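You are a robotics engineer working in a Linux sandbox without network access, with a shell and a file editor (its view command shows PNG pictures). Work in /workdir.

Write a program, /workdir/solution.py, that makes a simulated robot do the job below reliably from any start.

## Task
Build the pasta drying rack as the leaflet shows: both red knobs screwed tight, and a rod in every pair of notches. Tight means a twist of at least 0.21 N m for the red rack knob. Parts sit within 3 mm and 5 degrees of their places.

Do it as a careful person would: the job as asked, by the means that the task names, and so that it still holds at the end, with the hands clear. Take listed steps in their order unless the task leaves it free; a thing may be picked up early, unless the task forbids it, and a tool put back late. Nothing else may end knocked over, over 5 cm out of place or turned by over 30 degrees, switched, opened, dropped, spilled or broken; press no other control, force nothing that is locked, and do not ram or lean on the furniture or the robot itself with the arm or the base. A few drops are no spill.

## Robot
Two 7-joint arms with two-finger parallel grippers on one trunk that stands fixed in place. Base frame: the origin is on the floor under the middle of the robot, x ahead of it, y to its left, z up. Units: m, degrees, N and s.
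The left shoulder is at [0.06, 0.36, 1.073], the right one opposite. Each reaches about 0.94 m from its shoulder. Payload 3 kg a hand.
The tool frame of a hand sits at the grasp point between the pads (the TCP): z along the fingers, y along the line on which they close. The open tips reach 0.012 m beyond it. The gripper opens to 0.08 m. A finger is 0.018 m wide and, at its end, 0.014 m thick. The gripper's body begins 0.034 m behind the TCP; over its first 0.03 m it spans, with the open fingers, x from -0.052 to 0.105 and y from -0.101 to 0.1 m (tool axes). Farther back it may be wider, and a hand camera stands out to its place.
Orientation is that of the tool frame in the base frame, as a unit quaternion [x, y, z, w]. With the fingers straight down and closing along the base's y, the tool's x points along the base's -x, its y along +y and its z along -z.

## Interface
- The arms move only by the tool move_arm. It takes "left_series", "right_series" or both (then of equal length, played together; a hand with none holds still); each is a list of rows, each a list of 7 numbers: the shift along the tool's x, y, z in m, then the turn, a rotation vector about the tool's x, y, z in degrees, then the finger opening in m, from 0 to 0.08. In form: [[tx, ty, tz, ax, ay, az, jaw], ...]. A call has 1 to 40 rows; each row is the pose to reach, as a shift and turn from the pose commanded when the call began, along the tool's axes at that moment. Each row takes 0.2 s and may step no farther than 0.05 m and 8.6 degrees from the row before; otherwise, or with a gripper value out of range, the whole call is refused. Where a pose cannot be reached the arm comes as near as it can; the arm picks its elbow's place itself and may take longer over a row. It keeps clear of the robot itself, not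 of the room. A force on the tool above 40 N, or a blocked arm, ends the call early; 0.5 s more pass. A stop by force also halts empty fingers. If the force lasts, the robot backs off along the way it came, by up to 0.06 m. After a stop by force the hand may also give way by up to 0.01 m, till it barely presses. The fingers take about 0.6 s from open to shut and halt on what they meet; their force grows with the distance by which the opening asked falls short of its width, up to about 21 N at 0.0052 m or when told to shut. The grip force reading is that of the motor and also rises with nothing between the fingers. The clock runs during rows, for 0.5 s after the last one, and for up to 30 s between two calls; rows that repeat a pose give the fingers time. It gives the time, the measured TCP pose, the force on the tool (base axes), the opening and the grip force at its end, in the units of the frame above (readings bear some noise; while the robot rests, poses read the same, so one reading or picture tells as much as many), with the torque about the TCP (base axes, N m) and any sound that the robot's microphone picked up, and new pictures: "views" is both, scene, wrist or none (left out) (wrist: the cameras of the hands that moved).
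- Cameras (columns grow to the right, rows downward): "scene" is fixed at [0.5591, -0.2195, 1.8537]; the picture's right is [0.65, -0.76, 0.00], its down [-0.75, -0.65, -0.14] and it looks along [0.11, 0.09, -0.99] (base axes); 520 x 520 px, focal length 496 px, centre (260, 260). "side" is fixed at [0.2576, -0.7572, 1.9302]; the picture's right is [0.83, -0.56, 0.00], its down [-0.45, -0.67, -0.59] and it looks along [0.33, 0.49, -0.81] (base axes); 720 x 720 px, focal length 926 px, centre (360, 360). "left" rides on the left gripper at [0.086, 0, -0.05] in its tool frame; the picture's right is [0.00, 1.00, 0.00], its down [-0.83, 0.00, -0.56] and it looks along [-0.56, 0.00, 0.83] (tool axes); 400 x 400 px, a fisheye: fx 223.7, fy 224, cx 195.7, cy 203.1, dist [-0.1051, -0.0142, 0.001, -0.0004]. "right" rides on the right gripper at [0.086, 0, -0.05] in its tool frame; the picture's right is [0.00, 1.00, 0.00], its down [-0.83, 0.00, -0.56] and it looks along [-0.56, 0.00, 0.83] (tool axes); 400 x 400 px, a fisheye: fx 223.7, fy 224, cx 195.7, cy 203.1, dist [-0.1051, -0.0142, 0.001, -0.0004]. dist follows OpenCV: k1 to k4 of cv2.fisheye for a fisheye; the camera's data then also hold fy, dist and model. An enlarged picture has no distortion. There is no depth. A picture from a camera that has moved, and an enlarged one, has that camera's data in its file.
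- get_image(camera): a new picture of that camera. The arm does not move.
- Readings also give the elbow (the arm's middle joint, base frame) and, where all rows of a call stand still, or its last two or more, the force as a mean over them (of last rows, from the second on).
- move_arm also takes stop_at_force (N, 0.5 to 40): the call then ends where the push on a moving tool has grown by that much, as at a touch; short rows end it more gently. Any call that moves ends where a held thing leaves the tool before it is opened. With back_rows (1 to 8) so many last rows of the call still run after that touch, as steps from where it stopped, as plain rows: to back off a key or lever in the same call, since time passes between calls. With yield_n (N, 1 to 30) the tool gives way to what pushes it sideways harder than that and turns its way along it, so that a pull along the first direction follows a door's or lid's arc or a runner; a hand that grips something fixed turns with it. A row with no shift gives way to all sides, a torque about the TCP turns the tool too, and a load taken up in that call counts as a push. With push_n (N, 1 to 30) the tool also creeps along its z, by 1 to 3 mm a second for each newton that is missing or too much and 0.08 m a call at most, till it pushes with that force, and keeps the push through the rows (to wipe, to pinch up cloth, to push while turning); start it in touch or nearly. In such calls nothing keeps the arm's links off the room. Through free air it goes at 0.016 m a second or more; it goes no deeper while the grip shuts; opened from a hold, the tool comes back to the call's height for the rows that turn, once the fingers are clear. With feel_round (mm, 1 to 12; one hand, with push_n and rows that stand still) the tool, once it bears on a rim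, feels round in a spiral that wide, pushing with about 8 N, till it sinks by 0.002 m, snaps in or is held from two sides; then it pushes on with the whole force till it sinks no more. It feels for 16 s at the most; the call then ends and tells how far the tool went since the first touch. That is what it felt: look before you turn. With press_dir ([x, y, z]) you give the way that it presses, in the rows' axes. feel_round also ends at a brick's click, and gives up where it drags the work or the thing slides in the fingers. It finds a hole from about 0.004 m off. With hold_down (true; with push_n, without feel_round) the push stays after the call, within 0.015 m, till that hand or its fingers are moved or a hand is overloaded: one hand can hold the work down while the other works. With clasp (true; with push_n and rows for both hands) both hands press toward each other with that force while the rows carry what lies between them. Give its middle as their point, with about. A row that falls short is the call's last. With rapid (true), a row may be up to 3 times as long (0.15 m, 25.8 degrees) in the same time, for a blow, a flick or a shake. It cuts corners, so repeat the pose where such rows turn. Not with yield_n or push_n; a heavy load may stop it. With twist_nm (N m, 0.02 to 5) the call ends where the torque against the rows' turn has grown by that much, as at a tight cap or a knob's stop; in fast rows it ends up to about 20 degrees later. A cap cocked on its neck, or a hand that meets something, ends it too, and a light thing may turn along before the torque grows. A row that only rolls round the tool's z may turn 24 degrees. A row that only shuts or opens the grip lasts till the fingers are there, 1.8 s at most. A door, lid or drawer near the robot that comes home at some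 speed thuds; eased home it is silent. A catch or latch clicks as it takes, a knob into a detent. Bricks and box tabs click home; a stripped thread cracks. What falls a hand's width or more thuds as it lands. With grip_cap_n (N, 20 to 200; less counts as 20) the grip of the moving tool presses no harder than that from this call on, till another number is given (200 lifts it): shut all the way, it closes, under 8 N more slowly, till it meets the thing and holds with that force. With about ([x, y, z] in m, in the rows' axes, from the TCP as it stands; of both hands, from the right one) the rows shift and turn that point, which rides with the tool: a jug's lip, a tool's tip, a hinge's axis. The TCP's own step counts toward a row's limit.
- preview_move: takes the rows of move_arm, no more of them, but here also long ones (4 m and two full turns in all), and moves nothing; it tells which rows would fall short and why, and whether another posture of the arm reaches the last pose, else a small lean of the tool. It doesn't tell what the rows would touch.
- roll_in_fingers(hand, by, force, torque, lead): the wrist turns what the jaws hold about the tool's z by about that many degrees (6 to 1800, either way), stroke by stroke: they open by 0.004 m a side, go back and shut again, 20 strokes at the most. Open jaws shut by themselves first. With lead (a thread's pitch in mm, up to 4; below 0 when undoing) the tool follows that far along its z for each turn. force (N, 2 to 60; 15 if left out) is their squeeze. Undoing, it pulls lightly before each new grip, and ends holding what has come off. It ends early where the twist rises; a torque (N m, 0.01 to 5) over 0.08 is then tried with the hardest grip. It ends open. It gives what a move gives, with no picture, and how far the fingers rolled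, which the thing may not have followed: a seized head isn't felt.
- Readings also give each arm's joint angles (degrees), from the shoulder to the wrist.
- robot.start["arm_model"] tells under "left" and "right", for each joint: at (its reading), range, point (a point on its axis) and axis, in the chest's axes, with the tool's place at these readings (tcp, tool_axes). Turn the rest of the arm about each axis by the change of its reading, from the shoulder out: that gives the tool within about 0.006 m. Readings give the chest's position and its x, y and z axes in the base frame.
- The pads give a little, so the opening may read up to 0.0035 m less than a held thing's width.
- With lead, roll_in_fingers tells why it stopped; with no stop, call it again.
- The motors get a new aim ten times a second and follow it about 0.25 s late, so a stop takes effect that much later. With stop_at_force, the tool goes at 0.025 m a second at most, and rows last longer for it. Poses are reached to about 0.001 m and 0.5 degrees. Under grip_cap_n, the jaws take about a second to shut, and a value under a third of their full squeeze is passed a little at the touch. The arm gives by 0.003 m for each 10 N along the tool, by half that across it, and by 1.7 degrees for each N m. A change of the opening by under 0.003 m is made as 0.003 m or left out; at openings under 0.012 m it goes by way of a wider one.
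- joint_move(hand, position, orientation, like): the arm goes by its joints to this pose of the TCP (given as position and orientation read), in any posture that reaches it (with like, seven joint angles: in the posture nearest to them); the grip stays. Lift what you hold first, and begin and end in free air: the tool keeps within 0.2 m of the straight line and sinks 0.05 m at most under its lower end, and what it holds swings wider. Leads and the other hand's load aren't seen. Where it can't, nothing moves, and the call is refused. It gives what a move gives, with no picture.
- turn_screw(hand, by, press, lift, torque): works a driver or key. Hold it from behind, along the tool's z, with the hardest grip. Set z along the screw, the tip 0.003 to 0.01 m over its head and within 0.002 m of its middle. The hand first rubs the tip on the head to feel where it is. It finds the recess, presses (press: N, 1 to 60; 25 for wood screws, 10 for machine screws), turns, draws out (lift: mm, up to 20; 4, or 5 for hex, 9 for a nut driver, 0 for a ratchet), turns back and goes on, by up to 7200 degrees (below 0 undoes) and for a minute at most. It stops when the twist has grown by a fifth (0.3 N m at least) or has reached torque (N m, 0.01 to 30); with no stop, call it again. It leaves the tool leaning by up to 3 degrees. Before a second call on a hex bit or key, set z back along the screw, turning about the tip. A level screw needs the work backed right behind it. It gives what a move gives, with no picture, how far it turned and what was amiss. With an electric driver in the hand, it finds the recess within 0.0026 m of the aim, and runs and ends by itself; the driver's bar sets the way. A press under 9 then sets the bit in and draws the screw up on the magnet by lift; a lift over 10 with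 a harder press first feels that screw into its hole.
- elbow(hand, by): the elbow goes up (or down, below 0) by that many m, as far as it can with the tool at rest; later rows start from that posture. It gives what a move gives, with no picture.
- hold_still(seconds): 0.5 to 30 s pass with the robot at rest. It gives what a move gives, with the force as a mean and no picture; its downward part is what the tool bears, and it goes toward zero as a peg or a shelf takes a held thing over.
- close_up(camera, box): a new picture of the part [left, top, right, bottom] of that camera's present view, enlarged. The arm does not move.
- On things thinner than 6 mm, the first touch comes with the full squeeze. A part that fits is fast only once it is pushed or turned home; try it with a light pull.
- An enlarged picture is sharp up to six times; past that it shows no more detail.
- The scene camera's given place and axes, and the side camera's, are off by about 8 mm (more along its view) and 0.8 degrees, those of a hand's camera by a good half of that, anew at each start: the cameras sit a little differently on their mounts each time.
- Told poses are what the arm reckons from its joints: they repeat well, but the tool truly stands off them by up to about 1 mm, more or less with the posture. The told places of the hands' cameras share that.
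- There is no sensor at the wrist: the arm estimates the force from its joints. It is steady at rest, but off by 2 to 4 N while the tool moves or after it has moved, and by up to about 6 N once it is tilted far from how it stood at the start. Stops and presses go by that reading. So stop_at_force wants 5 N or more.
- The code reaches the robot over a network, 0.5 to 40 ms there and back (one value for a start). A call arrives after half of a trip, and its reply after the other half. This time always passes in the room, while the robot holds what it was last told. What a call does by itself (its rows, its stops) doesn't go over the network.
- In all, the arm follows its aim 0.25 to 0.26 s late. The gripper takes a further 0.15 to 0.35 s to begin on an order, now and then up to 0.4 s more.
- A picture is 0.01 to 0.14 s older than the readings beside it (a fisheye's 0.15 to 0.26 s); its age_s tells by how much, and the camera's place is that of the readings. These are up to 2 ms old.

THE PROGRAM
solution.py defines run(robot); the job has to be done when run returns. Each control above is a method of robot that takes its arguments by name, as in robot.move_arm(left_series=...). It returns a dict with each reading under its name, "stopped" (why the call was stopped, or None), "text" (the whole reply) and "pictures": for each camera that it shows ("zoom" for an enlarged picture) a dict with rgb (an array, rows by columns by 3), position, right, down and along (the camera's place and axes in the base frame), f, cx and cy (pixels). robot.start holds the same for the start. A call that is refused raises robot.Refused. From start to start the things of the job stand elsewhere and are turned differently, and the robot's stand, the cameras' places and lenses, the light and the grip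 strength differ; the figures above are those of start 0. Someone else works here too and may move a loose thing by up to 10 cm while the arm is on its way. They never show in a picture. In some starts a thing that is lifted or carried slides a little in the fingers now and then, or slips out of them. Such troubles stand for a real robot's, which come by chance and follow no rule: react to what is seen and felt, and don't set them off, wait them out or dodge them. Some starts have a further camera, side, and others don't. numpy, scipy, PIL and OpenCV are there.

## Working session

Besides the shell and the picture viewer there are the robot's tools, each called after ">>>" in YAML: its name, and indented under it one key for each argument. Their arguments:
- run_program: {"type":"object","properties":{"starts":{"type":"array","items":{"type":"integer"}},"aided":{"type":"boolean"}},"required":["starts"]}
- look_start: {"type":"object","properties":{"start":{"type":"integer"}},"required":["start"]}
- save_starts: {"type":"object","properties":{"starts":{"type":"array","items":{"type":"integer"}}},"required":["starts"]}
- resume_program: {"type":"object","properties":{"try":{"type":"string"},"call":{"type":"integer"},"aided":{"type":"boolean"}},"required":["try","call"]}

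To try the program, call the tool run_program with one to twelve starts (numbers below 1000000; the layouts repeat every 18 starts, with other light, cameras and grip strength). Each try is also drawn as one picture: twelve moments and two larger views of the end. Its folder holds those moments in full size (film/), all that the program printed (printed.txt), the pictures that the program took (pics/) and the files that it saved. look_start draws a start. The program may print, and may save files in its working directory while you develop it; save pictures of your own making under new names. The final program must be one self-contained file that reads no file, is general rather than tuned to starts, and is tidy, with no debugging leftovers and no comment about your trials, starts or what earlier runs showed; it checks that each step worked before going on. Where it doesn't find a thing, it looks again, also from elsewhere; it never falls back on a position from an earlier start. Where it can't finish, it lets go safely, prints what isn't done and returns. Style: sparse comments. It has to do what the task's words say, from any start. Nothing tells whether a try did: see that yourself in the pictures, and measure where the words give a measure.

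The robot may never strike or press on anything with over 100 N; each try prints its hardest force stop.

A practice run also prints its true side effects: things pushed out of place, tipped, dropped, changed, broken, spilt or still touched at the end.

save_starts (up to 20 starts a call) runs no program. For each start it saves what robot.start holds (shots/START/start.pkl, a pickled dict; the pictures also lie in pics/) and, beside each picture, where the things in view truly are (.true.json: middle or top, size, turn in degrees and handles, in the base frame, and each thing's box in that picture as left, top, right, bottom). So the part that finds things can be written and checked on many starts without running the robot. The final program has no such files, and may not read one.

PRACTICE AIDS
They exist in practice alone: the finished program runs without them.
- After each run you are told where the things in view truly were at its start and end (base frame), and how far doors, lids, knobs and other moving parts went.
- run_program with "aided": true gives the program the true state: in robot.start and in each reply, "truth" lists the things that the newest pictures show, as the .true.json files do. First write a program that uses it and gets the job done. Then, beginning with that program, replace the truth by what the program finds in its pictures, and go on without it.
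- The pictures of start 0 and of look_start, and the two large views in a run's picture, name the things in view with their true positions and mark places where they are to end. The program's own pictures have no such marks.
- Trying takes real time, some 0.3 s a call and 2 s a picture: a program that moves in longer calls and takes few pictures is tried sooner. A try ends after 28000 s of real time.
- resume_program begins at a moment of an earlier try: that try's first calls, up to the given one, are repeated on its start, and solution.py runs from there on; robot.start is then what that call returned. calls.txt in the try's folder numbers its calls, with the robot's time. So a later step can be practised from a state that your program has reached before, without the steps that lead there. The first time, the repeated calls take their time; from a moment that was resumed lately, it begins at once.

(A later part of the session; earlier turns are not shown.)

```bash
cd /workdir; cat src/g_job.py
```

```text
# ---------------------------------------------------------------- the job

TAPS = sorted(itertools.product(range(-3, 4), range(-2, 3)), key=lambda tap: tap[0] ** 2 + 1.8 * tap[1] ** 2)
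WIDTHS = {UPRIGHT: (0.018, 0.026), RAIL: (0.009, 0.029), KNOB: (0.018, 0.031), ROD: (0.005, 0.012)}
SLIDING = (0.004, 0.0007, 0.004, 0.7, 4, 0.7)
STEADY = (0.001, 0.0005, 0.001, 0.5, 1, 0.5)
PITCH, KNOB_GRIP_Z = 0.001, 0.0185
FIRM, TIGHT = 0.25, 0.35


class Job(Lookout):
    def __init__(self, robot):
        super().__init__(robot)
        self.tight, self.true, self.pushes = set(), set(), 0

    def take(self, arm, part, hold):
        """Looks once more, grips the part and lifts it."""
        shape = part.shape
        arm.opening = OPENING[shape]
        self.travel(arm, hold @ shift(z=-HOVER))
        seen, grasp = self.confirm(arm, part), inverse(hold) @ squared(part).pose
        if shape is KNOB:
            hold = shift(*(seen.middle - part.middle) * (1, 1, 0)) @ hold
        else:
            hold = squared(seen).pose @ inverse(grasp)
        part.put(seen.pose)
        arm.settle(hold @ shift(z=-0.028), 0.02)
        if arm.move(hold, step=0.005, stop_at_force=10):
            self.snags.append(hold)
            raise Setback(f"the fingers met something beside the {shape.name}")
        if not WIDTHS[shape][0] < arm.grip(0) < WIDTHS[shape][1]:
            raise Setback(f"the fingers missed the {shape.name}")
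        self.loose.remove(part)
        arm.load, arm.grasp = shape, grasp
        arm.move(shift(z=0.035) @ arm.tool, step=0.01)

    def check_load(self, arm, views, spread):
        """Measures how the load sits in the fingers."""
        guesses = slid(arm.carried) if spread is SLIDING else [arm.carried]
        held, backed = best_fit(guesses, views, spread, arm.tool, enough=0.75)
        if backed < self.sure(arm.load) - 0.06:
            raise Setback(f"the {arm.load.name} has slipped")
        arm.grasp = inverse(arm.tool) @ held.pose

    def check_target(self, arm, part, views, spread, frame=None):
        """Measures, in the same views as the load, the part that is to take it."""
        seen, backed = fit(part, views, spread, frame, [arm.carried, *self.screens(part)])
        if backed < 0.5:
            raise Setback(f"the {part.shape.name} is not where it was")
        return seen

    def carry(self, arm, pose):
        """Takes the load to a pose and looks whether it has slid on the way."""
        for _ in range(2):
            self.travel(arm, pose @ inverse(arm.grasp))
            arm.rest()
            view = arm.look_at_load()
            self.check_load(arm, [view], SLIDING)
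            if np.linalg.norm(arm.carried.corners - apply(pose, arm.load.corners), axis=1).max() < 0.005:
                break
        return view

    def release(self, arm, opening=None):
        part = arm.carried
        arm.grip(opening or OPENING[arm.load])
        arm.load = None
        self.loose.append(part)
        arm.move(arm.tool @ shift(z=-0.02), arm.drawn_in(arm.tool @ shift(z=-HOVER)), step=0.012)
        return part

    def insert(self, arm, goal, entry, pitch):
        """Lowers the load into goal; where it meets the rim, entry above goal, it taps round about."""
        frame = turn(z=heading((goal @ inverse(arm.grasp))[:3, 0]))
        for tap in TAPS:
            aim = shift(*apply(frame, (*tap, 0)) * pitch) @ goal
            arm.bring(shift(z=entry + 0.003) @ aim)
            arm.lower(0.009, 6)
            if arm.carried.pose[2, 3] < goal[2, 3] + entry - 0.003:
                arm.lower(arm.carried.pose[2, 3] - goal[2, 3] + 0.004, 6 if arm.load is KNOB else 10)
                if arm.carried.pose[2, 3] < goal[2, 3] + 0.0025:
                    return
            arm.move(shift(z=goal[2, 3] + entry + 0.003 - arm.carried.pose[2, 3]) @ arm.tool, step=0.005)
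        raise Setback(f"the {arm.load.name} does not go home")

    def set_upright(self, arm, place, goal):
        self.carry(arm, shift(z=0.04) @ goal)
        arm.bring(shift(z=0.026) @ goal)
        arm.rest()
        views = [arm.look(arm.carried.corners), arm.look(apply(goal, block((-0.012, -0.012, -0.008), (0.012, 0.012, 0.035))))]
        self.check_load(arm, views, STEADY)
        base = self.check_target(arm, self.base, views, (0.002, 0.002, 0, 0, 0, 0.4))
        self.insert(arm, base.pose @ inverse(self.base.pose) @ goal, -FOOT_Z, 0.0008)
        self.loose.remove(self.release(arm))

    def below(self, place, shape):
        return next(other for other in PLACES if other.shape is shape and other.offset[0, 3] == place.offset[0, 3])

    def set_rail(self, arm, place, goal):
        upright = self.below(place, UPRIGHT).on(self.base)
        aside = goal[:3, 1] * np.sign(goal[:3, 1] @ (arm.shoulder - goal[:3, 3]))
        views = [self.carry(arm, shift(*0.035 * aside + 0.042 * UP) @ goal)]
        views += [arm.look(apply(arm.carried.pose, block((-0.03, -0.013, 0), (0.03, 0.013, RAIL_Z)))),
                  arm.look(apply(upright.pose, block((-0.015, -0.015, 0.13), (0.015, 0.015, STUD_Z))))]
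        self.check_load(arm, views[:2], STEADY)
        seen = self.check_target(arm, upright, views[::2], (0.001, 0.001, 0.0002, 0.7, 0.7, 2), upright.pose)
        twisted = heading((inverse(upright.pose) @ seen.pose)[:3, 0])
        aim = flat(*apply(seen.pose, (0, 0, TENON_Z))[:2], goal[2, 3], heading(goal[:3, 0]) + twisted)
        arm.bring(shift(z=0.038) @ aim)
        self.insert(arm, aim, TENON_Z - RAIL_SEAT_Z, 0.0008)
        arm.move(shift(*arm.carried.pose[:3, 3]) @ turn(z=-twisted) @ shift(*-arm.carried.pose[:3, 3]) @ arm.tool, angle=2)
        self.loose.remove(self.release(arm))

    def find_stud(self, arm, place, view):
        upright = self.below(place, UPRIGHT).on(self.base)
        rail = self.below(place, RAIL).on(self.base)
        rail = self.check_target(arm, rail, [view], (0.002, 0.002, 0.0002, 0.3, 0.3, 3))
        upright = Part(UPRIGHT, rail.pose @ turn(z=-90) @ shift(z=-RAIL_SEAT_Z))
        seen, _ = fit(upright, [view], (0.0006, 0.0006, 0, 0, 0, 3), screens=[arm.carried, rail])
        return apply(seen.pose, (0, 0, STUD_Z))

    def set_knob(self, arm, place, goal):
        self.carry(arm, shift(z=0.032) @ goal)
        view = arm.look(np.vstack([arm.carried.corners, apply(goal, ring(0.02, 0))]))
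        self.check_load(arm, [view], STEADY)
        stud, idle = self.find_stud(arm, place, view), [arm.twist]
        self.insert(arm, flat(*stud - 0.006 * UP, heading(goal[:3, 0])), 0.006, 0.0015)
        arm.load = None
        self.filled.append(place)
        self.screw(arm, place, np.r_[stud[:2], goal[2, 3] + KNOB_GRIP_Z], idle)

    def turn_knob(self, arm, axis, angle, step, press=0.0, **options):
        """Turns the hand clockwise about a vertical axis, following the thread."""
        back = inverse(arm.tool)
        rows = [shift(*axis - (press + PITCH * turned / 360) * UP) @ turn(z=-turned) @ shift(*-axis) @ arm.tool
                for turned in np.linspace(0, angle, int(np.ceil(angle / step)) + 1)[1:]]
        return arm.play([untwist(back @ row) for row in rows], **options)

    def regrip_knob(self, arm, axis):
        """Opens the fingers, winds the wrist back and grips again; gives the twists read with empty fingers."""
        arm.grip(0.038)
        back = arm.winding(arm.tool) - 140
        arm.play([(0, 0, 0, 0, 0, angle) for angle in np.linspace(0, back, int(abs(back) // 22) + 2)[1:]])
        idle = [arm.twist]
        arm.move(hand_pose(axis, arm.mid_yaw(axis) + 140))
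        idle.append(arm.twist)
        if not WIDTHS[KNOB][0] < arm.grip(0) < WIDTHS[KNOB][1]:
            raise Setback("the fingers missed the knob")
        return idle

    def screw(self, arm, place, axis, idle):
        """Turns the gripped knob down stroke by stroke, and then in small steps until it is tight."""
        turned, twists = 0, []
        while turned < 3600:
            before = arm.winding(arm.tool)
            met = self.turn_knob(arm, axis, min(275, before + 125), 7, 0.001 if turned < 400 else 0.0003, twist_nm=0.25)
            idle += [] if met else [arm.twist]
            for step in range(9 if met else 0):
                self.turn_knob(arm, axis, 2.5, 2.5)
                arm.rest()
                twists.append(arm.twist - np.median(idle))
                if sum(twist > FIRM for twist in twists) >= 5 or step and min(twists[-2:]) > TIGHT:
                    arm.grip(0.038)
                    arm.move(shift(z=0.05) @ arm.tool, step=0.012)
                    return self.check_knob(arm, place)
                if step and max(twists[-2:]) < 0.12:
                    break
            turned += max(60, before - arm.winding(arm.tool))
            if arm.winding(arm.tool) < -100 or met and max(twists[-2:]) > 0.12:
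                idle += self.regrip_knob(arm, axis)
        raise Setback("the knob does not get tight")

    def check_knob(self, arm, place):
        """A knob that is tight has to sit down on its rail."""
        arm.rest()
        knob = place.on(self.base)
        view = arm.look(np.vstack([knob.corners, apply(knob.pose, ring(0.04, 0))]))
        rail = self.sight(self.below(place, RAIL), [view], (0.003, 0.003, 0.0002, 0.3, 0.3, 4))
        if not rail:
            raise Setback("the rail is not where it was")
        knob = Part(KNOB, rail.pose @ shift(z=RAIL_Z))
        seen, backed = fit(knob, [view], (0.0004, 0.0004, 0.003, 0, 0, 0))
        if backed < 0.5 or seen.pose[2, 3] > knob.pose[2, 3] + 0.002:
            raise Setback("the knob does not sit on its rail")
        self.tight.add(place)

    def tighten(self, place):
        """Goes on with a knob that is already on its stud."""
        knob = place.on(self.base)
        arm = self.arms_for(knob)[0]
        arm.opening = 0.038
        self.travel(arm, hand_pose(knob.middle + 0.06 * UP, arm.mid_yaw(knob.middle) + 60))
        arm.rest()
        view = arm.look(np.vstack([knob.corners, apply(knob.pose, ring(0.04, 0.01))]))
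        seen, backed = fit(Part(KNOB, shift(z=0.003) @ knob.pose), [view], (0.001, 0.001, 0.004, 0, 0, 0))
        if backed < 0.5:
            raise Setback("the knob is not on its stud")
        axis = np.r_[seen.pose[:2, 3], knob.pose[2, 3] + KNOB_GRIP_Z]
        if arm.move(hand_pose(axis, arm.mid_yaw(axis) + 60), step=0.005, stop_at_force=8):
            raise Setback("the fingers met something beside the knob")
        self.screw(arm, place, axis, self.regrip_knob(arm, axis))

    def square(self, place):
        """Turns a rail, which the tightening has twisted along, back across the base."""
        rail = place.on(self.base)
        things = [thing for thing in self.things() if apart(thing.pose, rail.pose) > 0.001]
        options = [(self.strain(arm, hold, OPENING[RAIL], things, rail) + effort, arm, hold) for arm in self.arms
                   for along, effort in [(-0.069, 0), (0.069, 0), (-0.043, 0.5), (0.043, 0.5)] for spin in (0, 180)
                   for hold in [rail.pose @ hand_pose((along, 0, RAIL_Z), spin)]]
        strain, arm, hold = min(options, key=lambda option: option[0])
        grasp, aim = inverse(rail.pose) @ hold, 0.0
        for number in range(5):
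            seen = self.sight(place, [self.rack_view(arm)], (0.002, 0.002, 0.0005, 0.5, 0.5, 4))
            if not seen:
                raise Setback("the rail is not where it was")
            error = wrap(heading(seen.pose[:3, 0]) - heading(place.on(self.base).pose[:3, 0]), 180)
            if abs(error) < 0.5 + 0.2 * number or strain == np.inf or number == 4:
                break
            aim = np.clip(aim - error, -3, 3) if number else 0.0
            arm.opening = OPENING[RAIL]
            self.travel(arm, shift(z=0.04) @ seen.pose @ grasp)
            if arm.move(seen.pose @ grasp, step=0.005, stop_at_force=8):
                raise Setback("the fingers met something beside the rail")
            arm.grip(0)
            arm.move(seen.pose @ turn(z=aim - error) @ grasp, step=0.002, angle=1.5, stop_at_force=12)
            arm.grip(OPENING[RAIL])
            arm.move(shift(z=0.04) @ arm.tool, step=0.012)
        self.true.add(place)

    def measure_rails(self, arm):
        view = self.rack_view(arm)
        self.rails = [self.sight(place, [view]) for place in PLACES if place.shape is RAIL]
        if not all(self.rails):
            raise Setback("a rail is not where it was")
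        return view

    def set_rod(self, arm, place, goal):
        goal = self.notches(place) @ inverse(place.on(self.base).pose) @ goal
        view = self.carry(arm, shift(z=0.022) @ goal)
        rail = min(self.rails, key=lambda one: np.linalg.norm(one.middle - view.eye))
        notch = apply(rail.pose, (place.offset[1, 3], 0, ROD_Z))
        views = [view, arm.look(notch + block((-0.025, -0.025, -0.01), (0.025, 0.025, 0.03)))]
        self.check_load(arm, views, STEADY)
        seen = self.check_target(arm, rail, views, (0.0015, 0.0015, 0.001, 0.3, 0.3, 0.3), shift(*notch))
        goal = shift(*apply(seen.pose, (place.offset[1, 3], 0, ROD_Z)) - notch) @ goal
        arm.bring(shift(z=0.012) @ goal)
        arm.lower(0.012, 6)
        rod = self.release(arm)
        if not self.in_notches(place, [self.measure_rails(arm)]):
            raise Setback("a rod missed its notches")
        self.loose.remove(rod)

    def mount(self, place):
        """Fills a place with the handiest loose part; tells whether there was one."""
        parts = [part for part in self.loose if part.shape is place.shape]
        for part in sorted(parts, key=lambda one: (self.stored(one), -round(one.middle[2] / 0.03), one.middle[0])):
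            plan = self.plan_mounting(part, place)
            if plan:
                arm, hold, goal = plan
                if place.shape is ROD and not self.rails:
                    self.measure_rails(arm)
                self.take(arm, part, hold)
                {UPRIGHT: self.set_upright, RAIL: self.set_rail, KNOB: self.set_knob, ROD: self.set_rod}[part.shape](
                    arm, place, goal)
                if place not in self.filled:
                    self.filled.append(place)
                return True
        return False

    def put_down(self, arm, pose):
        self.travel(arm, shift(z=0.035) @ pose @ inverse(arm.grasp))
        arm.rest()
        with contextlib.suppress(Setback):
            self.check_load(arm, [arm.look_at_load()], SLIDING)
            arm.bring(shift(z=0.02) @ pose)
        lowest = min(arm.carried.lowest, arm.body(arm.tool, OPENING[arm.load])[:, 2].min() - 0.0015)
        arm.lower(lowest - self.table, 6)
        part = self.release(arm)
        part.put(resting(part.shape, evened(part.pose) @ part.pose, *part.middle[:2], self.table).pose)
        return part

    def set_aside(self, part):
        """Takes a part to a bare spot, turning a knob over on the way; tells whether there was a way to."""
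        self.awkward.append(part.pose)
        plan = None if part.standing else self.plan_set_down(part)
        if plan:
            arm, hold, pose = plan
            self.take(arm, part, hold)
            part = self.put_down(arm, pose)
            self.follow(part)
        return bool(plan)

    def follow(self, part):
        """Sees how a part has come to lie."""
        self.examine(part)
        if part not in self.loose:
            raise Setback(f"the {part.shape.name} is not where it was expected")

    def slide(self, part):
        """Slides a part, with the fingertips on its top, away from what leaves no room for a grip."""
        things, floor = self.things(part), self.floor(*part.middle[:2])
        top = apply(part.pose, part.shape.points)[:, 2].max()
        beside = [thing for thing in things if thing.high[2] > part.lowest + 0.003]

        def room(step):
            moved = Part(part.shape, shift(*step) @ part.pose)
            level_way = self.floor(*(part.middle + 1.3 * step)[:2]) == floor
            return moved.gap(beside) if level_way and read_plan(self.ground, moved.corners).min() > 0 else 0

        step = max(np.vstack([ring(0.03, 0), ring(0.015, 0)]), key=room)
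        yaw = heading(level(part)[:3, 0])
        options = [(max(self.strain(arm, pose, 0, things, part) for pose in (tool, shift(*step) @ tool)) + abs(lean) / 8,
                    arm, tool) for arm in self.arms for spin in range(0, 360, 90) for lean in (0, -8, 8, -16, 16)
                   for tool in [hand_pose((*part.middle[:2], top), yaw + spin, lean) @ shift(z=-0.012 - abs(lean) / 6000)]]
        strain, arm, tool = min(options, key=lambda option: option[0])
        if strain == np.inf or top > floor + 0.04 or room(step) < room(0 * step) + 0.005:
            return False
        arm.opening = 0.036
        self.travel(arm, shift(z=HOVER) @ tool)
        seen = self.confirm(arm, part)
        arm.grip(0)
        arm.move(shift(*seen.middle - part.middle + 0.006 * UP) @ tool)
        if not arm.lower(0.012, 6):
            raise Setback(f"the fingers missed the {part.shape.name}")
        arm.move(*[arm.tool] * 4, shift(*step) @ arm.tool, step=0.003, push_n=7)
        arm.move(shift(z=0.04) @ arm.tool, step=0.01)
        part.put(shift(*step) @ seen.pose)
        self.follow(part)
        return True

    def tip(self, rail):
        """Tips a rail over toward its foot; tells whether there was room to."""
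        plan = self.plan_tip(rail, self.things(rail))
        if not plan:
            return False
        arm, poses, fallen = plan
        arm.opening = 0.016
        self.travel(arm, shift(z=HOVER) @ poses[0])
        change = shift(*(self.confirm(arm, rail).middle - rail.middle) * (1, 1, 0))
        poses = [change @ pose for pose in poses]
        arm.move(shift(z=0.03) @ poses[0])
        if arm.move(poses[0], step=0.005, stop_at_force=8) or arm.move(*poses[1:], stop_at_force=12):
            raise Setback("the rail does not tip")
        arm.move(shift(z=0.05) @ arm.tool)
        rail.put(change @ fallen)
        self.follow(rail)
        return True

    def pushing_hands(self, spot):
        """Ways to put both open fingers against the base at a spot, as (effort, arm, tool pose in the base's frame)."""
        finger = FINGER_POINTS + (0, 0.04, 0)
        for yaw, lean, roll in itertools.product((0, 180), (0, -10, 10, -20, 20, -30), (0, 8, -8)):
            hand = hand_pose((0, 0, 0), yaw, lean, roll)
            fingers = apply(hand, np.vstack([finger, finger * (1, -1, 1)]))
            z = BASE.low[2] + 0.005 - fingers[:, 2].min()
            effort = abs(lean) / 20 + abs(roll) / 8 + 20 * max(0, -hand[0, 2])
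            hand = spot @ shift(-fingers[fingers[:, 2] + z < 0.003, 0].max(), 0, z) @ hand
            for arm in self.arms:
                yield effort + 4 * max(0, 1 - arm.slack(self.base.pose @ hand) / 0.04), arm, hand

    def plan_push(self, planner):
        """The arm, its pose in the base's frame and its way for the most useful push that can be done, or None."""
        things, before = self.things(self.base), self.base.pose
        for push in planner.first_pushes()[:80]:
            spot, steps = planner.motion(*push)
            for _, arm, hand in sorted(self.pushing_hands(spot), key=lambda option: option[0]):
                # Fingers that lean over the base would wedge it against the table, unless they rise as they push.
                overhang = -hand[:3, 2] @ spot[:3, 0]
                way = steps[:4] if overhang > 0.05 else steps
                poses = [before @ shift(*-0.007 * spot[:3, 0]) @ hand, before @ hand]
                poses += [shift(z=min(0.003, 0.009 * max(0, overhang)) * (i + 1)) @ before @ step @ hand
                          for i, step in enumerate(way)]
                if abs(arm.winding(poses[0]) - arm.winding(poses[-1])) < 90 and all(
                        self.strain(arm, pose, 0.08, things, Part(BASE, base)) < 4.5
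                        for pose, base in [(poses[0], before), (poses[-1], before @ way[-1])]):
                    return arm, hand, spot, poses, 0.002 if overhang > 0.05 else 0.004
        return None

    def push_base(self):
        """Gives the base one push toward where it is handy; tells whether there was a useful one."""
        planner = PushPlanner(self)
        plan = planner.shortfall(*planner.start) > 0 and self.plan_push(planner)
        if plan:
            arm, hand, spot, poses, pace = plan
            self.pushes, arm.opening, self.rails = self.pushes + 1, 0.08, None
            self.travel(arm, poses[0] @ shift(z=-0.05))
            if arm.move(poses[0], step=0.005, stop_at_force=10):
                raise Setback("the fingers met something beside the base")
            arm.move(*poses[1:], step=pace, angle=400 * pace, stop_at_force=22)
            pushed = arm.tool @ inverse(hand)
            self.base = Part(BASE, flat(*pushed[:2, 3], self.base.pose[2, 3], heading(pushed[:3, 0])))
            clear = shift(*-0.006 * (self.base.pose @ spot)[:3, 0]) @ arm.tool
            arm.move(clear, arm.drawn_in(clear @ shift(z=-0.06)), step=0.015)
            self.measure_base(arm, (self.base.pose @ spot)[:3, 1])
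        return bool(plan)

    def crowded(self, part):
        """Whether the rack will be in the way of the hand that takes this part."""
        things = self.things(part) + [place.on(self.base) for place in PLACES[:6] if place not in self.filled]
        return self.ease(part, things) > self.ease(part, self.things(part)) + 2.5

    def advance(self):
        """Does the next step; tells whether there was one."""
        for part in self.loose:
            if part.shape in (RAIL, KNOB) and part.tilt > 40 and (part.shape is RAIL and self.tip(part) or self.set_aside(part)):
                return True
        if self.pushes < 14 and len(self.filled) < len(PLACES) and self.push_base():
            return True
        for part in self.loose:
            if part.shape in (RAIL, KNOB) and not self.filled and self.crowded(part) and self.set_aside(part):
                return True
        for place in self.filled:
            if place.shape is KNOB and place not in self.tight:
                self.tighten(place)
                return True
        for shape in UPRIGHT, RAIL, KNOB, ROD:
            empty = [place for place in PLACES if place.shape is shape and place not in self.filled]
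            askew = [place for place in self.filled if place.shape is RAIL and place not in self.true]
            if shape is ROD and askew:
                self.square(askew[0])
                return True
            if empty:
                self.fill_one(empty, shape)
                return True
        return False

    def fill_one(self, empty, shape):
        """Fills the farthest of these places, or else makes a part ready for it."""
        shoulder = self.usual(shape).shoulder
        away = np.sign(self.base.pose[:3, 1] @ (self.base.middle - shoulder))
        place = max(empty, key=lambda one: (away * one.offset[1, 3],
                                            np.linalg.norm(one.on(self.base).middle - shoulder)))
        parts = [part for part in self.loose if part.shape is shape]
        if (self.mount(place) or any(map(self.set_aside, itertools.chain(self.blockers(parts), parts)))
                or any(map(self.slide, parts))):
            return
        if self.missing(shape):
            raise Setback(f"a {shape.name} was not found")
        knobs = [part for part in self.loose if part.shape is KNOB and part not in parts]
        if knobs and self.doubt:
            self.set_aside(knobs[RANDOM.integers(len(knobs))])
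        raise Setback(f"no {shape.name} can be taken")

    def let_go(self):
        """Frees both hands, setting down what they carry."""
        for arm in self.arms:
            if arm.load and arm.gap < WIDTHS[arm.load][0]:
                arm.load = None
            if arm.load:
                arm.move(arm.drawn_in(shift(z=0.035) @ arm.tool), step=0.01)
                held, things = arm.carried, self.things() + [place.on(self.base) for place in PLACES]
                spots = self.free_spots(arm, held, things)
                for _, pose in self.set_downs(arm, held, arm.grasp, spots, things, {}):
                    if self.strain(arm, pose @ inverse(arm.grasp), OPENING[arm.load], things) < np.inf:
                        self.put_down(arm, pose)
                        break
            elif arm.tool[2, 3] < arm.home[2, 3] - 0.05:
                arm.grip(min(0.08, max(0.015, arm.gap + 0.01 * (arm.opening == 0))))
                arm.move(arm.drawn_in(arm.tool @ shift(z=-0.04)), step=0.01)

    def park(self):
        for arm in self.arms:
            self.travel(arm, arm.home)

    def undone(self):
        empty = [place.shape.name for place in PLACES if place not in self.filled]
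        report = [f"{empty.count(name)} x {name} not in place" for name in dict.fromkeys(empty)]
        return report + ["a knob is not tight" for place in self.filled if place.shape is KNOB and place not in self.tight]

    def build(self):
        for arm in self.arms:
            arm.move(arm.drawn_in(shift(z=max(0, arm.home[2, 3] - arm.tool[2, 3])) @ arm.tool))
        for _ in range(20):
            try:
                self.let_go()
                self.review()
                for _ in range(60):
                    if not self.advance():
                        self.inspect_rack()
                        if not self.undone():
                            return
            except Setback as setback:
                print(f"setback: {setback}")
                self.doubt, self.rails = self.doubt + 0.3, None
                self.tight &= set(self.filled)


def run(robot):
    job = Job(robot)
    job.build()
    for step in job.let_go, job.park:
        try:
            step()
        except Setback as setback:
            print(f"setback: {setback}")
    print("not done: " + "; ".join(job.undone()) if job.undone() else "the rack is built")
```

```bash
cd /workdir; cat src/e_plan.py
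```

```text
# ---------------------------------------------------------------- planning

HOVER = 0.07
OPENING = {UPRIGHT: 0.036, RAIL: 0.036, KNOB: 0.039, ROD: 0.015}
FITTINGS = {UPRIGHT: [turn(z=spin) for spin in range(0, 360, 90)],
            RAIL: [turn(z=spin) for spin in (0, 180)],
            KNOB: [turn(z=spin) for spin in range(0, 360, 15)],
            ROD: [turn(x=flip) @ turn(z=spin) for flip in (0, 180) for spin in np.arange(0, 360, 7.5)]}


def holds(part, middle_only=False):
    """Ways to take a part, as (effort, tool pose)."""
    if part.shape is UPRIGHT:
        for spin, lean in itertools.product(range(0, 360, 90), (20, 10, 30, 0, 45)):
            hand = hand_pose((-0.006 * (lean > 40), 0, 0.146), 0, lean)
            yield abs(lean - 20) / 20, squared(part).pose @ turn(z=spin) @ hand
        spots = [] if middle_only or part.standing else [0, -0.03, 0.03, -0.055, 0.055]
        for spin, lean, along, rise in itertools.product((0, 180), (0, -15, -30, -42), spots, (0.004, 0.009, 0.014)):
            yield abs(lean) / 25 + 25 * abs(along) + 100 * rise, level(part) @ hand_pose((along, 0, rise), spin, lean)
    elif part.shape is RAIL:
        frame = level(part)
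        top = apply(inverse(frame), part.corners)[:, 2].max()
        spots = [0.0] if middle_only else [0.0, -0.043, 0.043]
        for spin, lean, along, rise in itertools.product((0, 180), (8, 0, -12, -25), spots, (-0.001, 0.002, 0.005)):
            yield (abs(lean - 8) / 25 + 25 * abs(along) + 200 * (rise + 0.001),
                   frame @ hand_pose((along, 0, top + rise), spin, lean))
    elif part.shape is ROD:
        for spin, lean, along, roll in itertools.product((0, 180), (0, -12), (-0.03, 0, 0.035), np.arange(-3, 4) * 7.5):
            yield (abs(lean) / 15 + 20 * (along + 0.03) + abs(roll) / 40,
                   level(part) @ turn(z=spin) @ turn(x=roll) @ hand_pose((along, 0, 0.005), 0, lean))
    else:
        lying = 45 < part.tilt < 135
        yaws = heading(part.pose[:3, 2]) + np.arange(0, 360, 90) if lying else np.arange(0, 360, 15)
        leans = [0] if middle_only else [0, 25, -25, -47]
        for yaw, lean, height in itertools.product(yaws, leans, (0.017, 0.021, 0.025, 0.03)):
            point = [*apply(part.pose, (0, 0, 0.013))[:2], part.lowest + height + 0.0005 * bool(lean)]
            hold = hand_pose(point, yaw, lean)
            if height < 0.03 or abs(hold[:3, 1] @ part.pose[:3, 2]) > 0.9 and not lean:
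                yield abs(lean) / 100 + 200 * (height - 0.017), hold


def landing(knob):
    """The effort still to come when a knob is let go in this attitude."""
    return knob.tilt / 50 if knob.tilt < 25 else 3 if 75 < knob.tilt < 112 else 6 if knob.tilt > 170 else np.inf


class Bench:
    """The robot and what it knows about the table."""

    def __init__(self, robot):
        self.robot, self.readings = robot, robot.start
        self.arms = self.left, self.right = Arm(self, "left"), Arm(self, "right")
        self.table = self.base = self.board = self.tray = self.ground = self.brink = None
        self.loose, self.filled, self.snags, self.awkward, self.doubt = [], [], [], [], 0

    def call(self, name, **arguments):
        try:
            reply = getattr(self.robot, name)(**arguments)
        except self.robot.Refused as refusal:
            raise Setback(f"{name} was refused: {refusal}") from None
        if "left_position" in reply:
            self.readings = reply
        return reply

    @property
    def slabs(self):
        return [slab for slab in (self.base, self.board, self.tray) if slab]

    @property
    def rack(self):
        return [place.on(self.base) for place in self.filled]

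    def things(self, *without):
        return [thing for thing in self.slabs + self.rack + self.loose if thing not in without]

    def floor(self, x, y):
        """The height of what a thing at (x, y) would lie on."""
        tops = [slab.pose[2, 3] for slab in self.slabs if slab.distance(np.array([[x, y, slab.pose[2, 3] - 0.002]]))[0] < 0]
        return max(tops, default=self.table)

    def laid(self, part, *without):
        """A level part as it would come to rest on what lies under it: a bar leans if that is uneven."""
        frame = shift(*part.middle) if part.shape is KNOB else level(part)
        half = apply(inverse(frame), part.corners).max(axis=0) - 0.004 * (part.shape is KNOB)
        under = [apply(inverse(frame) @ thing.pose, thing.shape.cover) for thing in self.things(*without) if not thing.standing]
        under = np.vstack(under + [[(end * half[0], 0, self.table - part.middle[2]) for end in (-1, 1)]])
        under = under[(np.abs(under[:, :2]) <= half[:2]).all(axis=1) & (under[:, 2] < 0.045)]
        pitches = np.zeros(1) if part.shape is KNOB else np.arange(-30, 30.1, 0.5)
        heights = (under[:, 2] + np.outer(np.tan(np.radians(pitches)), under[:, 0])).max(axis=1)
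        rise = heights.min() + part.middle[2] - part.lowest
        return Part(part.shape, frame @ shift(z=rise) @ turn(y=pitches[heights.argmin()]) @ inverse(frame) @ part.pose)

    def screens(self, part):
        """What may hide a part; the slabs are sunk a little, to spare the edges that lie on them."""
        sunk = [Part(slab.shape, shift(z=-0.002) @ slab.pose) for slab in self.slabs if slab.shape is not part.shape]
        return sunk + [thing for thing in self.rack + self.loose
                       if thing.shape is not part.shape or np.linalg.norm(thing.middle - part.middle) > 0.012]

    def room(self, points, things, radii=0.0):
        """The least distance of points from the table and from things, up to 0.025 m."""
        low, high = points.min(axis=0) - np.max(radii) - 0.025, points.max(axis=0) + np.max(radii) + 0.025
        near = [thing for thing in things if (thing.low < high).all() and (thing.high > low).all()]
        gaps = [points[:, 2] - (self.table or 0.0)] + [thing.distance(points, radii + 0.025) for thing in near]
        return min(0.025, (np.min(gaps, axis=0) - radii).min())

    def strain(self, arm, tool, opening, things, between=None):
        """How cramped it is to work at this pose and leave it again; between is the part between the fingers."""
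        if slant(tool) > 49 or not arm.reaches(tool, 0.01):
            return np.inf
        poses = [tool, tool @ shift(z=-HOVER / 3), tool @ shift(z=-HOVER), shift(z=0.04) @ tool]
        slack, cost = min(map(arm.slack, poses)), 0.0
        if slack < 0.004:
            return np.inf
        fingers = 2 * len(FINGER_POINTS)
        for pose in poses:
            body = arm.body(pose, opening)
            tips, hand = self.room(body[:fingers], things), self.room(body[fingers:], things, BODY_RADII[fingers:])
            own = self.room(body[fingers:], [between], BODY_RADII[fingers:]) if between else np.inf
            if tips < 0 or min(hand, own) < 0.002:
                return np.inf
            cost = max(cost, 3 * max(0, 1 - tips / 0.004) ** 2 + 3 * max(0, 1 - min(hand, own + 0.01) / 0.015) ** 2)
        return cost + 2 * max(0, 1 - slack / 0.025) ** 2 + (arm.winding(tool) / 180) ** 4 + self.doubt * RANDOM.random()

    def choose(self, part, options, goals, arms, things=None):
        """The easiest (arm, tool pose at the part, pose to bring it to), or None.

        goals(arm, grasp) lists (effort, pose of the part) by rising effort.
        """
        things, opening = self.things(part) if things is None else things, OPENING[part.shape]
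        picks = [(effort + 3 * rank + self.strain(arm, hold, opening, things, part), arm, hold)
                 for effort, hold in options for rank, arm in enumerate(arms)
                 if not any(apart(hold, snag) < 0.015 and abs(hold[:3, 1] @ snag[:3, 1]) > 0.95 for snag in self.snags)]
        best, choice, known = np.inf, None, {}
        for cost, arm, hold in sorted(picks, key=lambda pick: pick[0]):
            if cost >= best:
                break
            grasp = inverse(hold) @ squared(part).pose
            for effort, pose in goals(arm, grasp):
                if cost + effort >= best:
                    break
                tool = pose @ inverse(grasp)
                key = arm.side, (tool.round(3) + 0.0).tobytes()
                if key not in known:
                    known[key] = self.strain(arm, tool, opening, things, Part(part.shape, pose))
                if cost + effort + known[key] < best:
                    best, choice = cost + effort + known[key], (arm, hold, pose)
        return choice

    def usual(self, shape):
        return self.right if shape is ROD else self.left

    def arms_for(self, part):
        return sorted(self.arms, key=lambda arm: np.linalg.norm(part.middle - arm.shoulder))

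    def ease(self, part, things):
        """The effort to take a part in the way that mounting needs."""
        return min(effort + self.strain(self.usual(part.shape), hold, OPENING[part.shape], things, part)
                   for effort, hold in holds(part, middle_only=True))

    def blockers(self, parts):
        """Loose things without which one of these parts could be taken."""
        for part in parts:
            if self.ease(part, self.things(part)) == np.inf:
                yield from [other for other in self.loose if other is not part and other.gap([part]) < 0.15
                            and self.ease(part, self.things(part, other)) < np.inf]

    def plan_mounting(self, part, place):
        seat = place.on(self.base).pose
        drops = (0.001, 0.003, 0.005) if part.shape is ROD else (0.0,)

        def goals(arm, grasp):
            poses = [(slant(seat @ fitting @ inverse(grasp)), seat @ fitting) for fitting in FITTINGS[part.shape]]
            return sorted((((tilt / 45) ** 2 + 200 * drop, shift(z=drop) @ pose) for tilt, pose in poses for drop in drops
                           if tilt < 49), key=lambda goal: goal[0])

        return self.choose(part, holds(part, middle_only=True), goals, self.arms_for(part))

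    def plan_tip(self, rail, things):
        """The arm, the fingers' way and where the rail will be when it is tipped over a long edge, or None."""
        on_side = rail.tilt < 135
        half, height = (RAIL_Z / 2, 2 * RAIL.high[1]) if on_side else (RAIL.high[1], RAIL_Z)
        pivot = flat(*rail.middle[:2], self.table, heading(rail.pose[:3, 2 if on_side else 1])) @ shift(x=-half)
        fallen, rolled = (resting(RAIL, rail.pose, *apply(pivot, (-way, 0, 0))[:2], self.table)
                          for way in (height / 2, height))
        if (rail.lowest > self.table + 0.005 or read_plan(self.ground, rolled.middle[None])[0] < 0.015
                or rolled.gap(things) < 0.006):
            return None
        edge = [apply(turn(y=-angle), (2 * half, 0, height)) + (0.009, 0, 0.006) for angle in range(0, 65, 5)]
        ways = [[pivot @ hand_pose(point, yaw) for point in [edge[0] + (0.007, 0, 0), *edge]] for yaw in (0, 180)]
        options = [(max(self.strain(arm, pose, 0.016, things, rail) for pose in (poses[0], poses[-1])), arm, poses)
                   for arm in self.arms for poses in ways]
        strain, arm, poses = min(options, key=lambda option: option[0])
        return (arm, poses, fallen.pose) if strain < np.inf else None

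    def handy(self, part, things):
        """Whether a part would lie clear of things, and so that the next step can be done with it."""
        if (read_plan(self.ground, apply(part.pose, part.shape.cover)).min() < 0.015
                or part.gap(things) < (0.035 if part.shape is RAIL else 0.02)
                or any(apart(part.pose, pose) < 0.03 and part.pose[:3, 2] @ pose[:3, 2] > 0.9 for pose in self.awkward)):
            return False
        if part.shape is RAIL and part.tilt > 40:
            return bool(self.plan_tip(part, things))
        return part.shape in (KNOB, ROD) or self.ease(part, things) < 3.5

    def free_spots(self, arm, part, things):
        """Bare spots on the table as (effort, x, y), well away from the rack and handy for the part's usual arm."""
        spots = GRID[::12, ::12][self.ground[::12, ::12] > 0.035]
        points = np.c_[spots, np.full(len(spots), self.table + 0.008)]
        free = np.min([thing.distance(points) for thing in things] + [read_plan(self.ground, points)], axis=0)
        ranges = [np.linalg.norm(spots - one.shoulder[:2], axis=1) for one in (arm, self.usual(part.shape))]
        effort = (25 * (0.075 - free).clip(0) + 10 * (np.abs(ranges[1] - 0.67) - 0.04).clip(0)
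                  + 5 * (0.35 - np.linalg.norm(spots - self.base.middle[:2], axis=1)).clip(0))
        order = [i for i in np.argsort(effort) if free[i] > 0.035 and ranges[0][i] < 0.8]
        return [(effort[i], *spots[i]) for i in order[:30]]

    def set_downs(self, arm, held, grasp, spots, things, known):
        """Ways to set a part down on one of these spots, as (effort, pose) by rising effort; a knob may be turned over."""
        shape, tool, attitudes = held.shape, held.pose @ inverse(grasp), []
        for change in (0, -25, 25, -47, 47, -72, 72) if shape is KNOB else (0,):
            hand = tool @ turn(y=change) if shape is KNOB else evened(tool @ grasp) @ tool
            part = Part(shape, hand @ grasp)
            effort = landing(part) if shape is KNOB else 0
            if slant(hand) < 49 and effort < np.inf:
                sunk = part.lowest - arm.body(hand, OPENING[shape])[:, 2].min()
                for pose in (turn(z=yaw) @ part.pose for yaw in range(0, 360, 20)):
                    facing_away = 1 + pose[0, 2] if shape in (KNOB, UPRIGHT) and part.tilt > 45 else 0
                    attitudes.append((effort + facing_away, pose, max(0, sunk + 0.002)))
        for (effort, attitude, rise), (extra, x, y) in sorted(itertools.product(attitudes, spots),
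                                                              key=lambda pair: pair[0][0] + pair[1][0]):
            key = x, y, (attitude[:3, :3].round(2) + 0.0).tobytes()
            if key not in known:
                part = resting(shape, attitude, x, y, self.table)
                known[key] = part if self.handy(part, things) else None
            if known[key] and arm.reaches(known[key].pose @ inverse(grasp), 0.02):
                yield effort + extra, shift(z=rise) @ known[key].pose

    def plan_set_down(self, part):
        things = self.things(part) + [place.on(self.base) for place in PLACES if place not in self.filled]
        spots, known = {arm: self.free_spots(arm, part, things) for arm in self.arms}, {}

        def goals(arm, grasp):
            return self.set_downs(arm, squared(part), grasp, spots[arm], things, known)

        return self.choose(part, holds(part), goals, self.arms_for(part))

    def headroom(self, arm, tool, things):
        room = self.room(arm.body(tool, arm.opening or arm.gap), things, BODY_RADII)
        return min(room, self.room(apply(tool @ arm.grasp, arm.load.cover), things)) if arm.load else room

    def route(self, arm, goal):
        """Poses that lead to goal over or round whatever is in the way."""
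        start, things = arm.tool, self.things()
        ends = [(pose, self.headroom(arm, pose, things) - 0.002) for pose in (start, goal)]

        def passable(row, margin):
            wanted = min(margin, *(room + 0.15 * np.hypot(*(row - pose)[:2, 3]) for pose, room in ends))
            return arm.slack(row) > min(0.003, arm.slack(start)) and self.headroom(arm, row, things) > wanted

        low = min(start[2, 3], goal[2, 3])
        detours = sorted(itertools.product(np.arange(0, 0.43, 0.035), (0, 0.08, 0.2), (0, 0.06, -0.06)),
                         key=lambda detour: np.abs(detour) @ (1, 1, 4))
        for margin, (rise, inward, sideways) in itertools.product((0.02, 0.008, 0.003), detours):
            one, other = (shift(y=sideways * (pose[2, 3] == low)) @ pose for pose in (start, goal))
            first, last = (shift(z=max(0, low + rise - pose[2, 3])) @ pose for pose in (one, other))
            vias = [arm.drawn_in(first), arm.drawn_in(first, inward), arm.drawn_in(last, inward), arm.drawn_in(last)]
            poses = [start, one, *vias, other, goal] if rise or inward or sideways else [start, goal]
            poses = [pose for before, pose in itertools.pairwise(poses) if not np.allclose(before, pose)] or [goal]
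            rows = arm.path([start, *poses], 0.015, 6)
            if all(passable(rows[i], margin) for i in RANDOM.permutation(len(rows))):
                return poses
        raise Setback(f"no clear way for the {arm.side} hand")

    def travel(self, arm, goal):
        """Goes to goal, with the other hand parked."""
        for other in self.arms:
            if other is not arm and apart(other.tool, other.home) > 0.02:
                other.move(*self.route(other, other.home), step=0.04)
        if abs(arm.reading("joint angles")[2]) > 50 and not arm.load:
            arm.move(*self.route(arm, arm.home), step=0.04)
            arm.unwind()
        arm.move(*self.route(arm, goal), step=0.04)

    def viewpoint(self, arm, part, distance, leans=(0, -17, -34), earlier=()):
        """A tool pose from which the camera has a good view of a part, unlike the earlier views."""
        things, now = self.things(part), arm.coordinates(arm.tool)
        points = apply(part.pose, part.shape.points[::max(1, len(part.shape.points) // 40)])
        best, choice = np.inf, None
        for more, (rank, lean), yaw in itertools.product((0, 0.07, 0.14), enumerate(leans), range(0, 360, 30)):
            tool = arm.vantage(part.middle, distance + more, yaw, lean)
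            cost = 0.4 * rank + 10 * more + abs(arm.coordinates(tool)[6] - now[6]) / 250 + self.doubt * RANDOM.random()
            eye = (tool @ arm.mount)[:3, 3]
            for view in earlier:
                swing = np.cross(unit(view.eye - part.middle), unit(eye - part.middle))
                swing = np.linalg.norm(swing) if part.shape is KNOB else abs(swing @ level(part)[:3, 0])
                cost += 8 * max(0, 0.55 - swing)
            if cost < best and arm.reaches(tool, 0.015) and self.headroom(arm, tool, self.things()) > 0.022:
                cost += 6 * np.any([thing.hides(eye, points) for thing in things], axis=0).mean()
                if cost < best:
                    best, choice = cost, tool
        if choice is None:
            raise Setback(f"no view of the {part.shape.name}")
        return choice


def push_ways():
    """Two-finger pushes in the base's frame, as complex numbers: hand's spot, inward normal, shifts, turns."""
    ways, lengths = [], 0.015 * np.arange(1, 11)
    for normal in (1, -1, 1j, -1j):
        depth, spots = (0.12, [(0, -0.02), (0, 0), (0, 0.02)]) if normal.real else (
            0.07, [(-0.05, -0.07), (-0.025, -0.035), (0, 0), (0.025, 0.035), (0.05, 0.07)])
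        for (along, lever), force in itertools.product(spots, np.exp(1j * np.radians([-20, 0, 20]))):
            rate = -(depth * force.imag + lever * force.real) / 0.018 + 1e-6
            turns = np.exp(1j * rate * lengths)
            ways.append((normal * (1j * along - depth), normal, normal * force * (turns - 1) / (1j * rate), turns))
    return map(np.array, zip(*ways))


class PushPlanner:
    """Finds pushes that bring the rack's base to where both hands can work on it."""

    SPOTS, NORMALS, SHIFTS, TURNS = push_ways()
    RIM = np.array([complex(x, y) for x, y, _ in skin((-0.118, -0.068, 0), (0.118, 0.068, 0), 0.035)
                    if abs(x) > 0.11 or abs(y) > 0.06])

    def __init__(self, bench):
        self.left, self.right = (complex(*arm.shoulder[:2]) for arm in bench.arms)
        self.bench, self.brink, self.low, self.tall = bench, bench.brink, None, None
        self.start = complex(*bench.base.pose[:2, 3]), complex(*bench.base.pose[:2, 0])

    def distances(self, height):
        """For each cell, the distance of the nearest thing from a point at this height or above."""
        points = np.c_[GRID.reshape(-1, 2), np.full(GRID.size // 2, self.bench.table + height)]
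        gaps = [thing.distance(np.c_[points[:, :2], points[:, 2].clip(thing.middle[2])], 0.12)
                for thing in self.bench.slabs[1:] + self.bench.loose]
        return np.min(gaps, axis=0).reshape(GRID.shape[:2])

    @staticmethod
    def at(plan, spots):
        spots = (spots - complex(*GRID[0, 0])) / CELL
        return plan[np.rint(spots.real).astype(int).clip(0, plan.shape[0] - 1),
                    np.rint(spots.imag).astype(int).clip(0, plan.shape[1] - 1)]

    def rim(self, middle, way):
        return middle[..., None] + way[..., None] * self.RIM

    def shortfall(self, middle, way, spare=0.0):
        """By how much holes or rods lie out of reach, or the base stands over the table's edge."""
        middle, way = np.asarray(middle), np.asarray(way)
        total = (spare - 0.008 - self.at(self.brink, self.rim(middle, way)).min(axis=-1)).clip(0)
        for side in (-1, 1):
            rod = middle + side * NOTCH_X[-1] * 1j * way - self.right
            total = total + (np.abs(middle + side * HOLE_X * way - self.left) - 0.78 + spare).clip(0)
            total = total + (np.abs(rod) - 0.8 - 0.095 * np.abs((rod / way).imag) / np.abs(rod) + spare).clip(0)
        return total

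    def successors(self, middle, way):
        """All states one push away, of shape (states, ways, lengths), and which of them are safe to get to."""
        before, was = middle[:, None, None], way[:, None, None]
        middles = np.concatenate([np.broadcast_to(before, (len(middle), len(self.SPOTS), 1)), before + was * self.SHIFTS], 2)
        ways = was * np.c_[np.ones(len(self.SPOTS)), self.TURNS]
        normal = ways * self.NORMALS[:, None]
        hand = middles + ways * self.SPOTS[:, None] - 0.012 * normal
        safe = np.ones(middles.shape, bool)
        for plan, wanted in (self.low, 0.012), (self.brink, -0.025):
            gaps = self.at(plan, self.rim(middles, ways)).min(axis=3)
            safe &= gaps > np.minimum(wanted, gaps[..., :1] - 0.002)
        for plan, along, wanted in [(self.low, 0.047, 0.02), (self.tall, 0.07, 0.055)]:
            for side in (-1, 1):
                safe &= self.at(plan, hand + side * along * 1j * normal) > wanted
        reached = []
        for shoulder in self.left, self.right:
            way = (hand - shoulder) / normal
            gain = np.hypot(0.055 * way.real, 0.02 * way.imag) / np.abs(way)
            reached.append(np.logical_and.accumulate(np.abs(way) < 0.79 + gain, axis=2))
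        safe = np.logical_and.accumulate(safe, axis=2) & np.any(reached, axis=0)
        return middles[..., 1:], ways[..., 1:], safe[..., 1:]

    def first_pushes(self):
        """Pushes to begin with, as (way, length), the most promising first."""
        self.low, self.tall = self.distances(0.003), self.distances(0.12)
        middle, way = (np.array([value]) for value in self.start)
        effort, first, worth = np.zeros(1), None, {}
        for _ in range(7):
            middles, ways, safe = self.successors(middle, way)
            state, push, length = np.nonzero(safe)
            middle, way, effort = middles[safe], ways[safe], effort[state] + 1 + 0.05 * length
            first = np.c_[push, length] if first is None else first[state]
            lacking = self.shortfall(middle, way, 0.008)
            score = effort + 300 * lacking
            order = np.argsort(score)
            for index in order[:300]:
                worth[tuple(first[index])] = min(score[index], worth.get(tuple(first[index]), np.inf))
            if not len(order) or lacking[order[0]] == 0:
                break
            cells = np.c_[middle.real / 0.012, middle.imag / 0.02, np.angle(way) / 0.1].round()[order]
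            keep = order[np.sort(np.unique(cells, axis=0, return_index=True)[1])[:500]]
            middle, way, effort, first = middle[keep], way[keep], effort[keep], first[keep]
        staying = 300 * self.shortfall(*self.start, 0.008)
        return [push for push in sorted(worth, key=worth.get) if worth[push] < staying]

    def motion(self, push, length):
        """The spot to push at (x points inward) and the base's poses on the way, in the base's frame."""
        spot = flat(self.SPOTS[push].real, self.SPOTS[push].imag, 0, np.angle(self.NORMALS[push], deg=True))
        steps = zip(self.SHIFTS[push, :length + 1], self.TURNS[push])
        return spot, [flat(step.real, step.imag, 0, np.angle(way, deg=True)) for step, way in steps]
```

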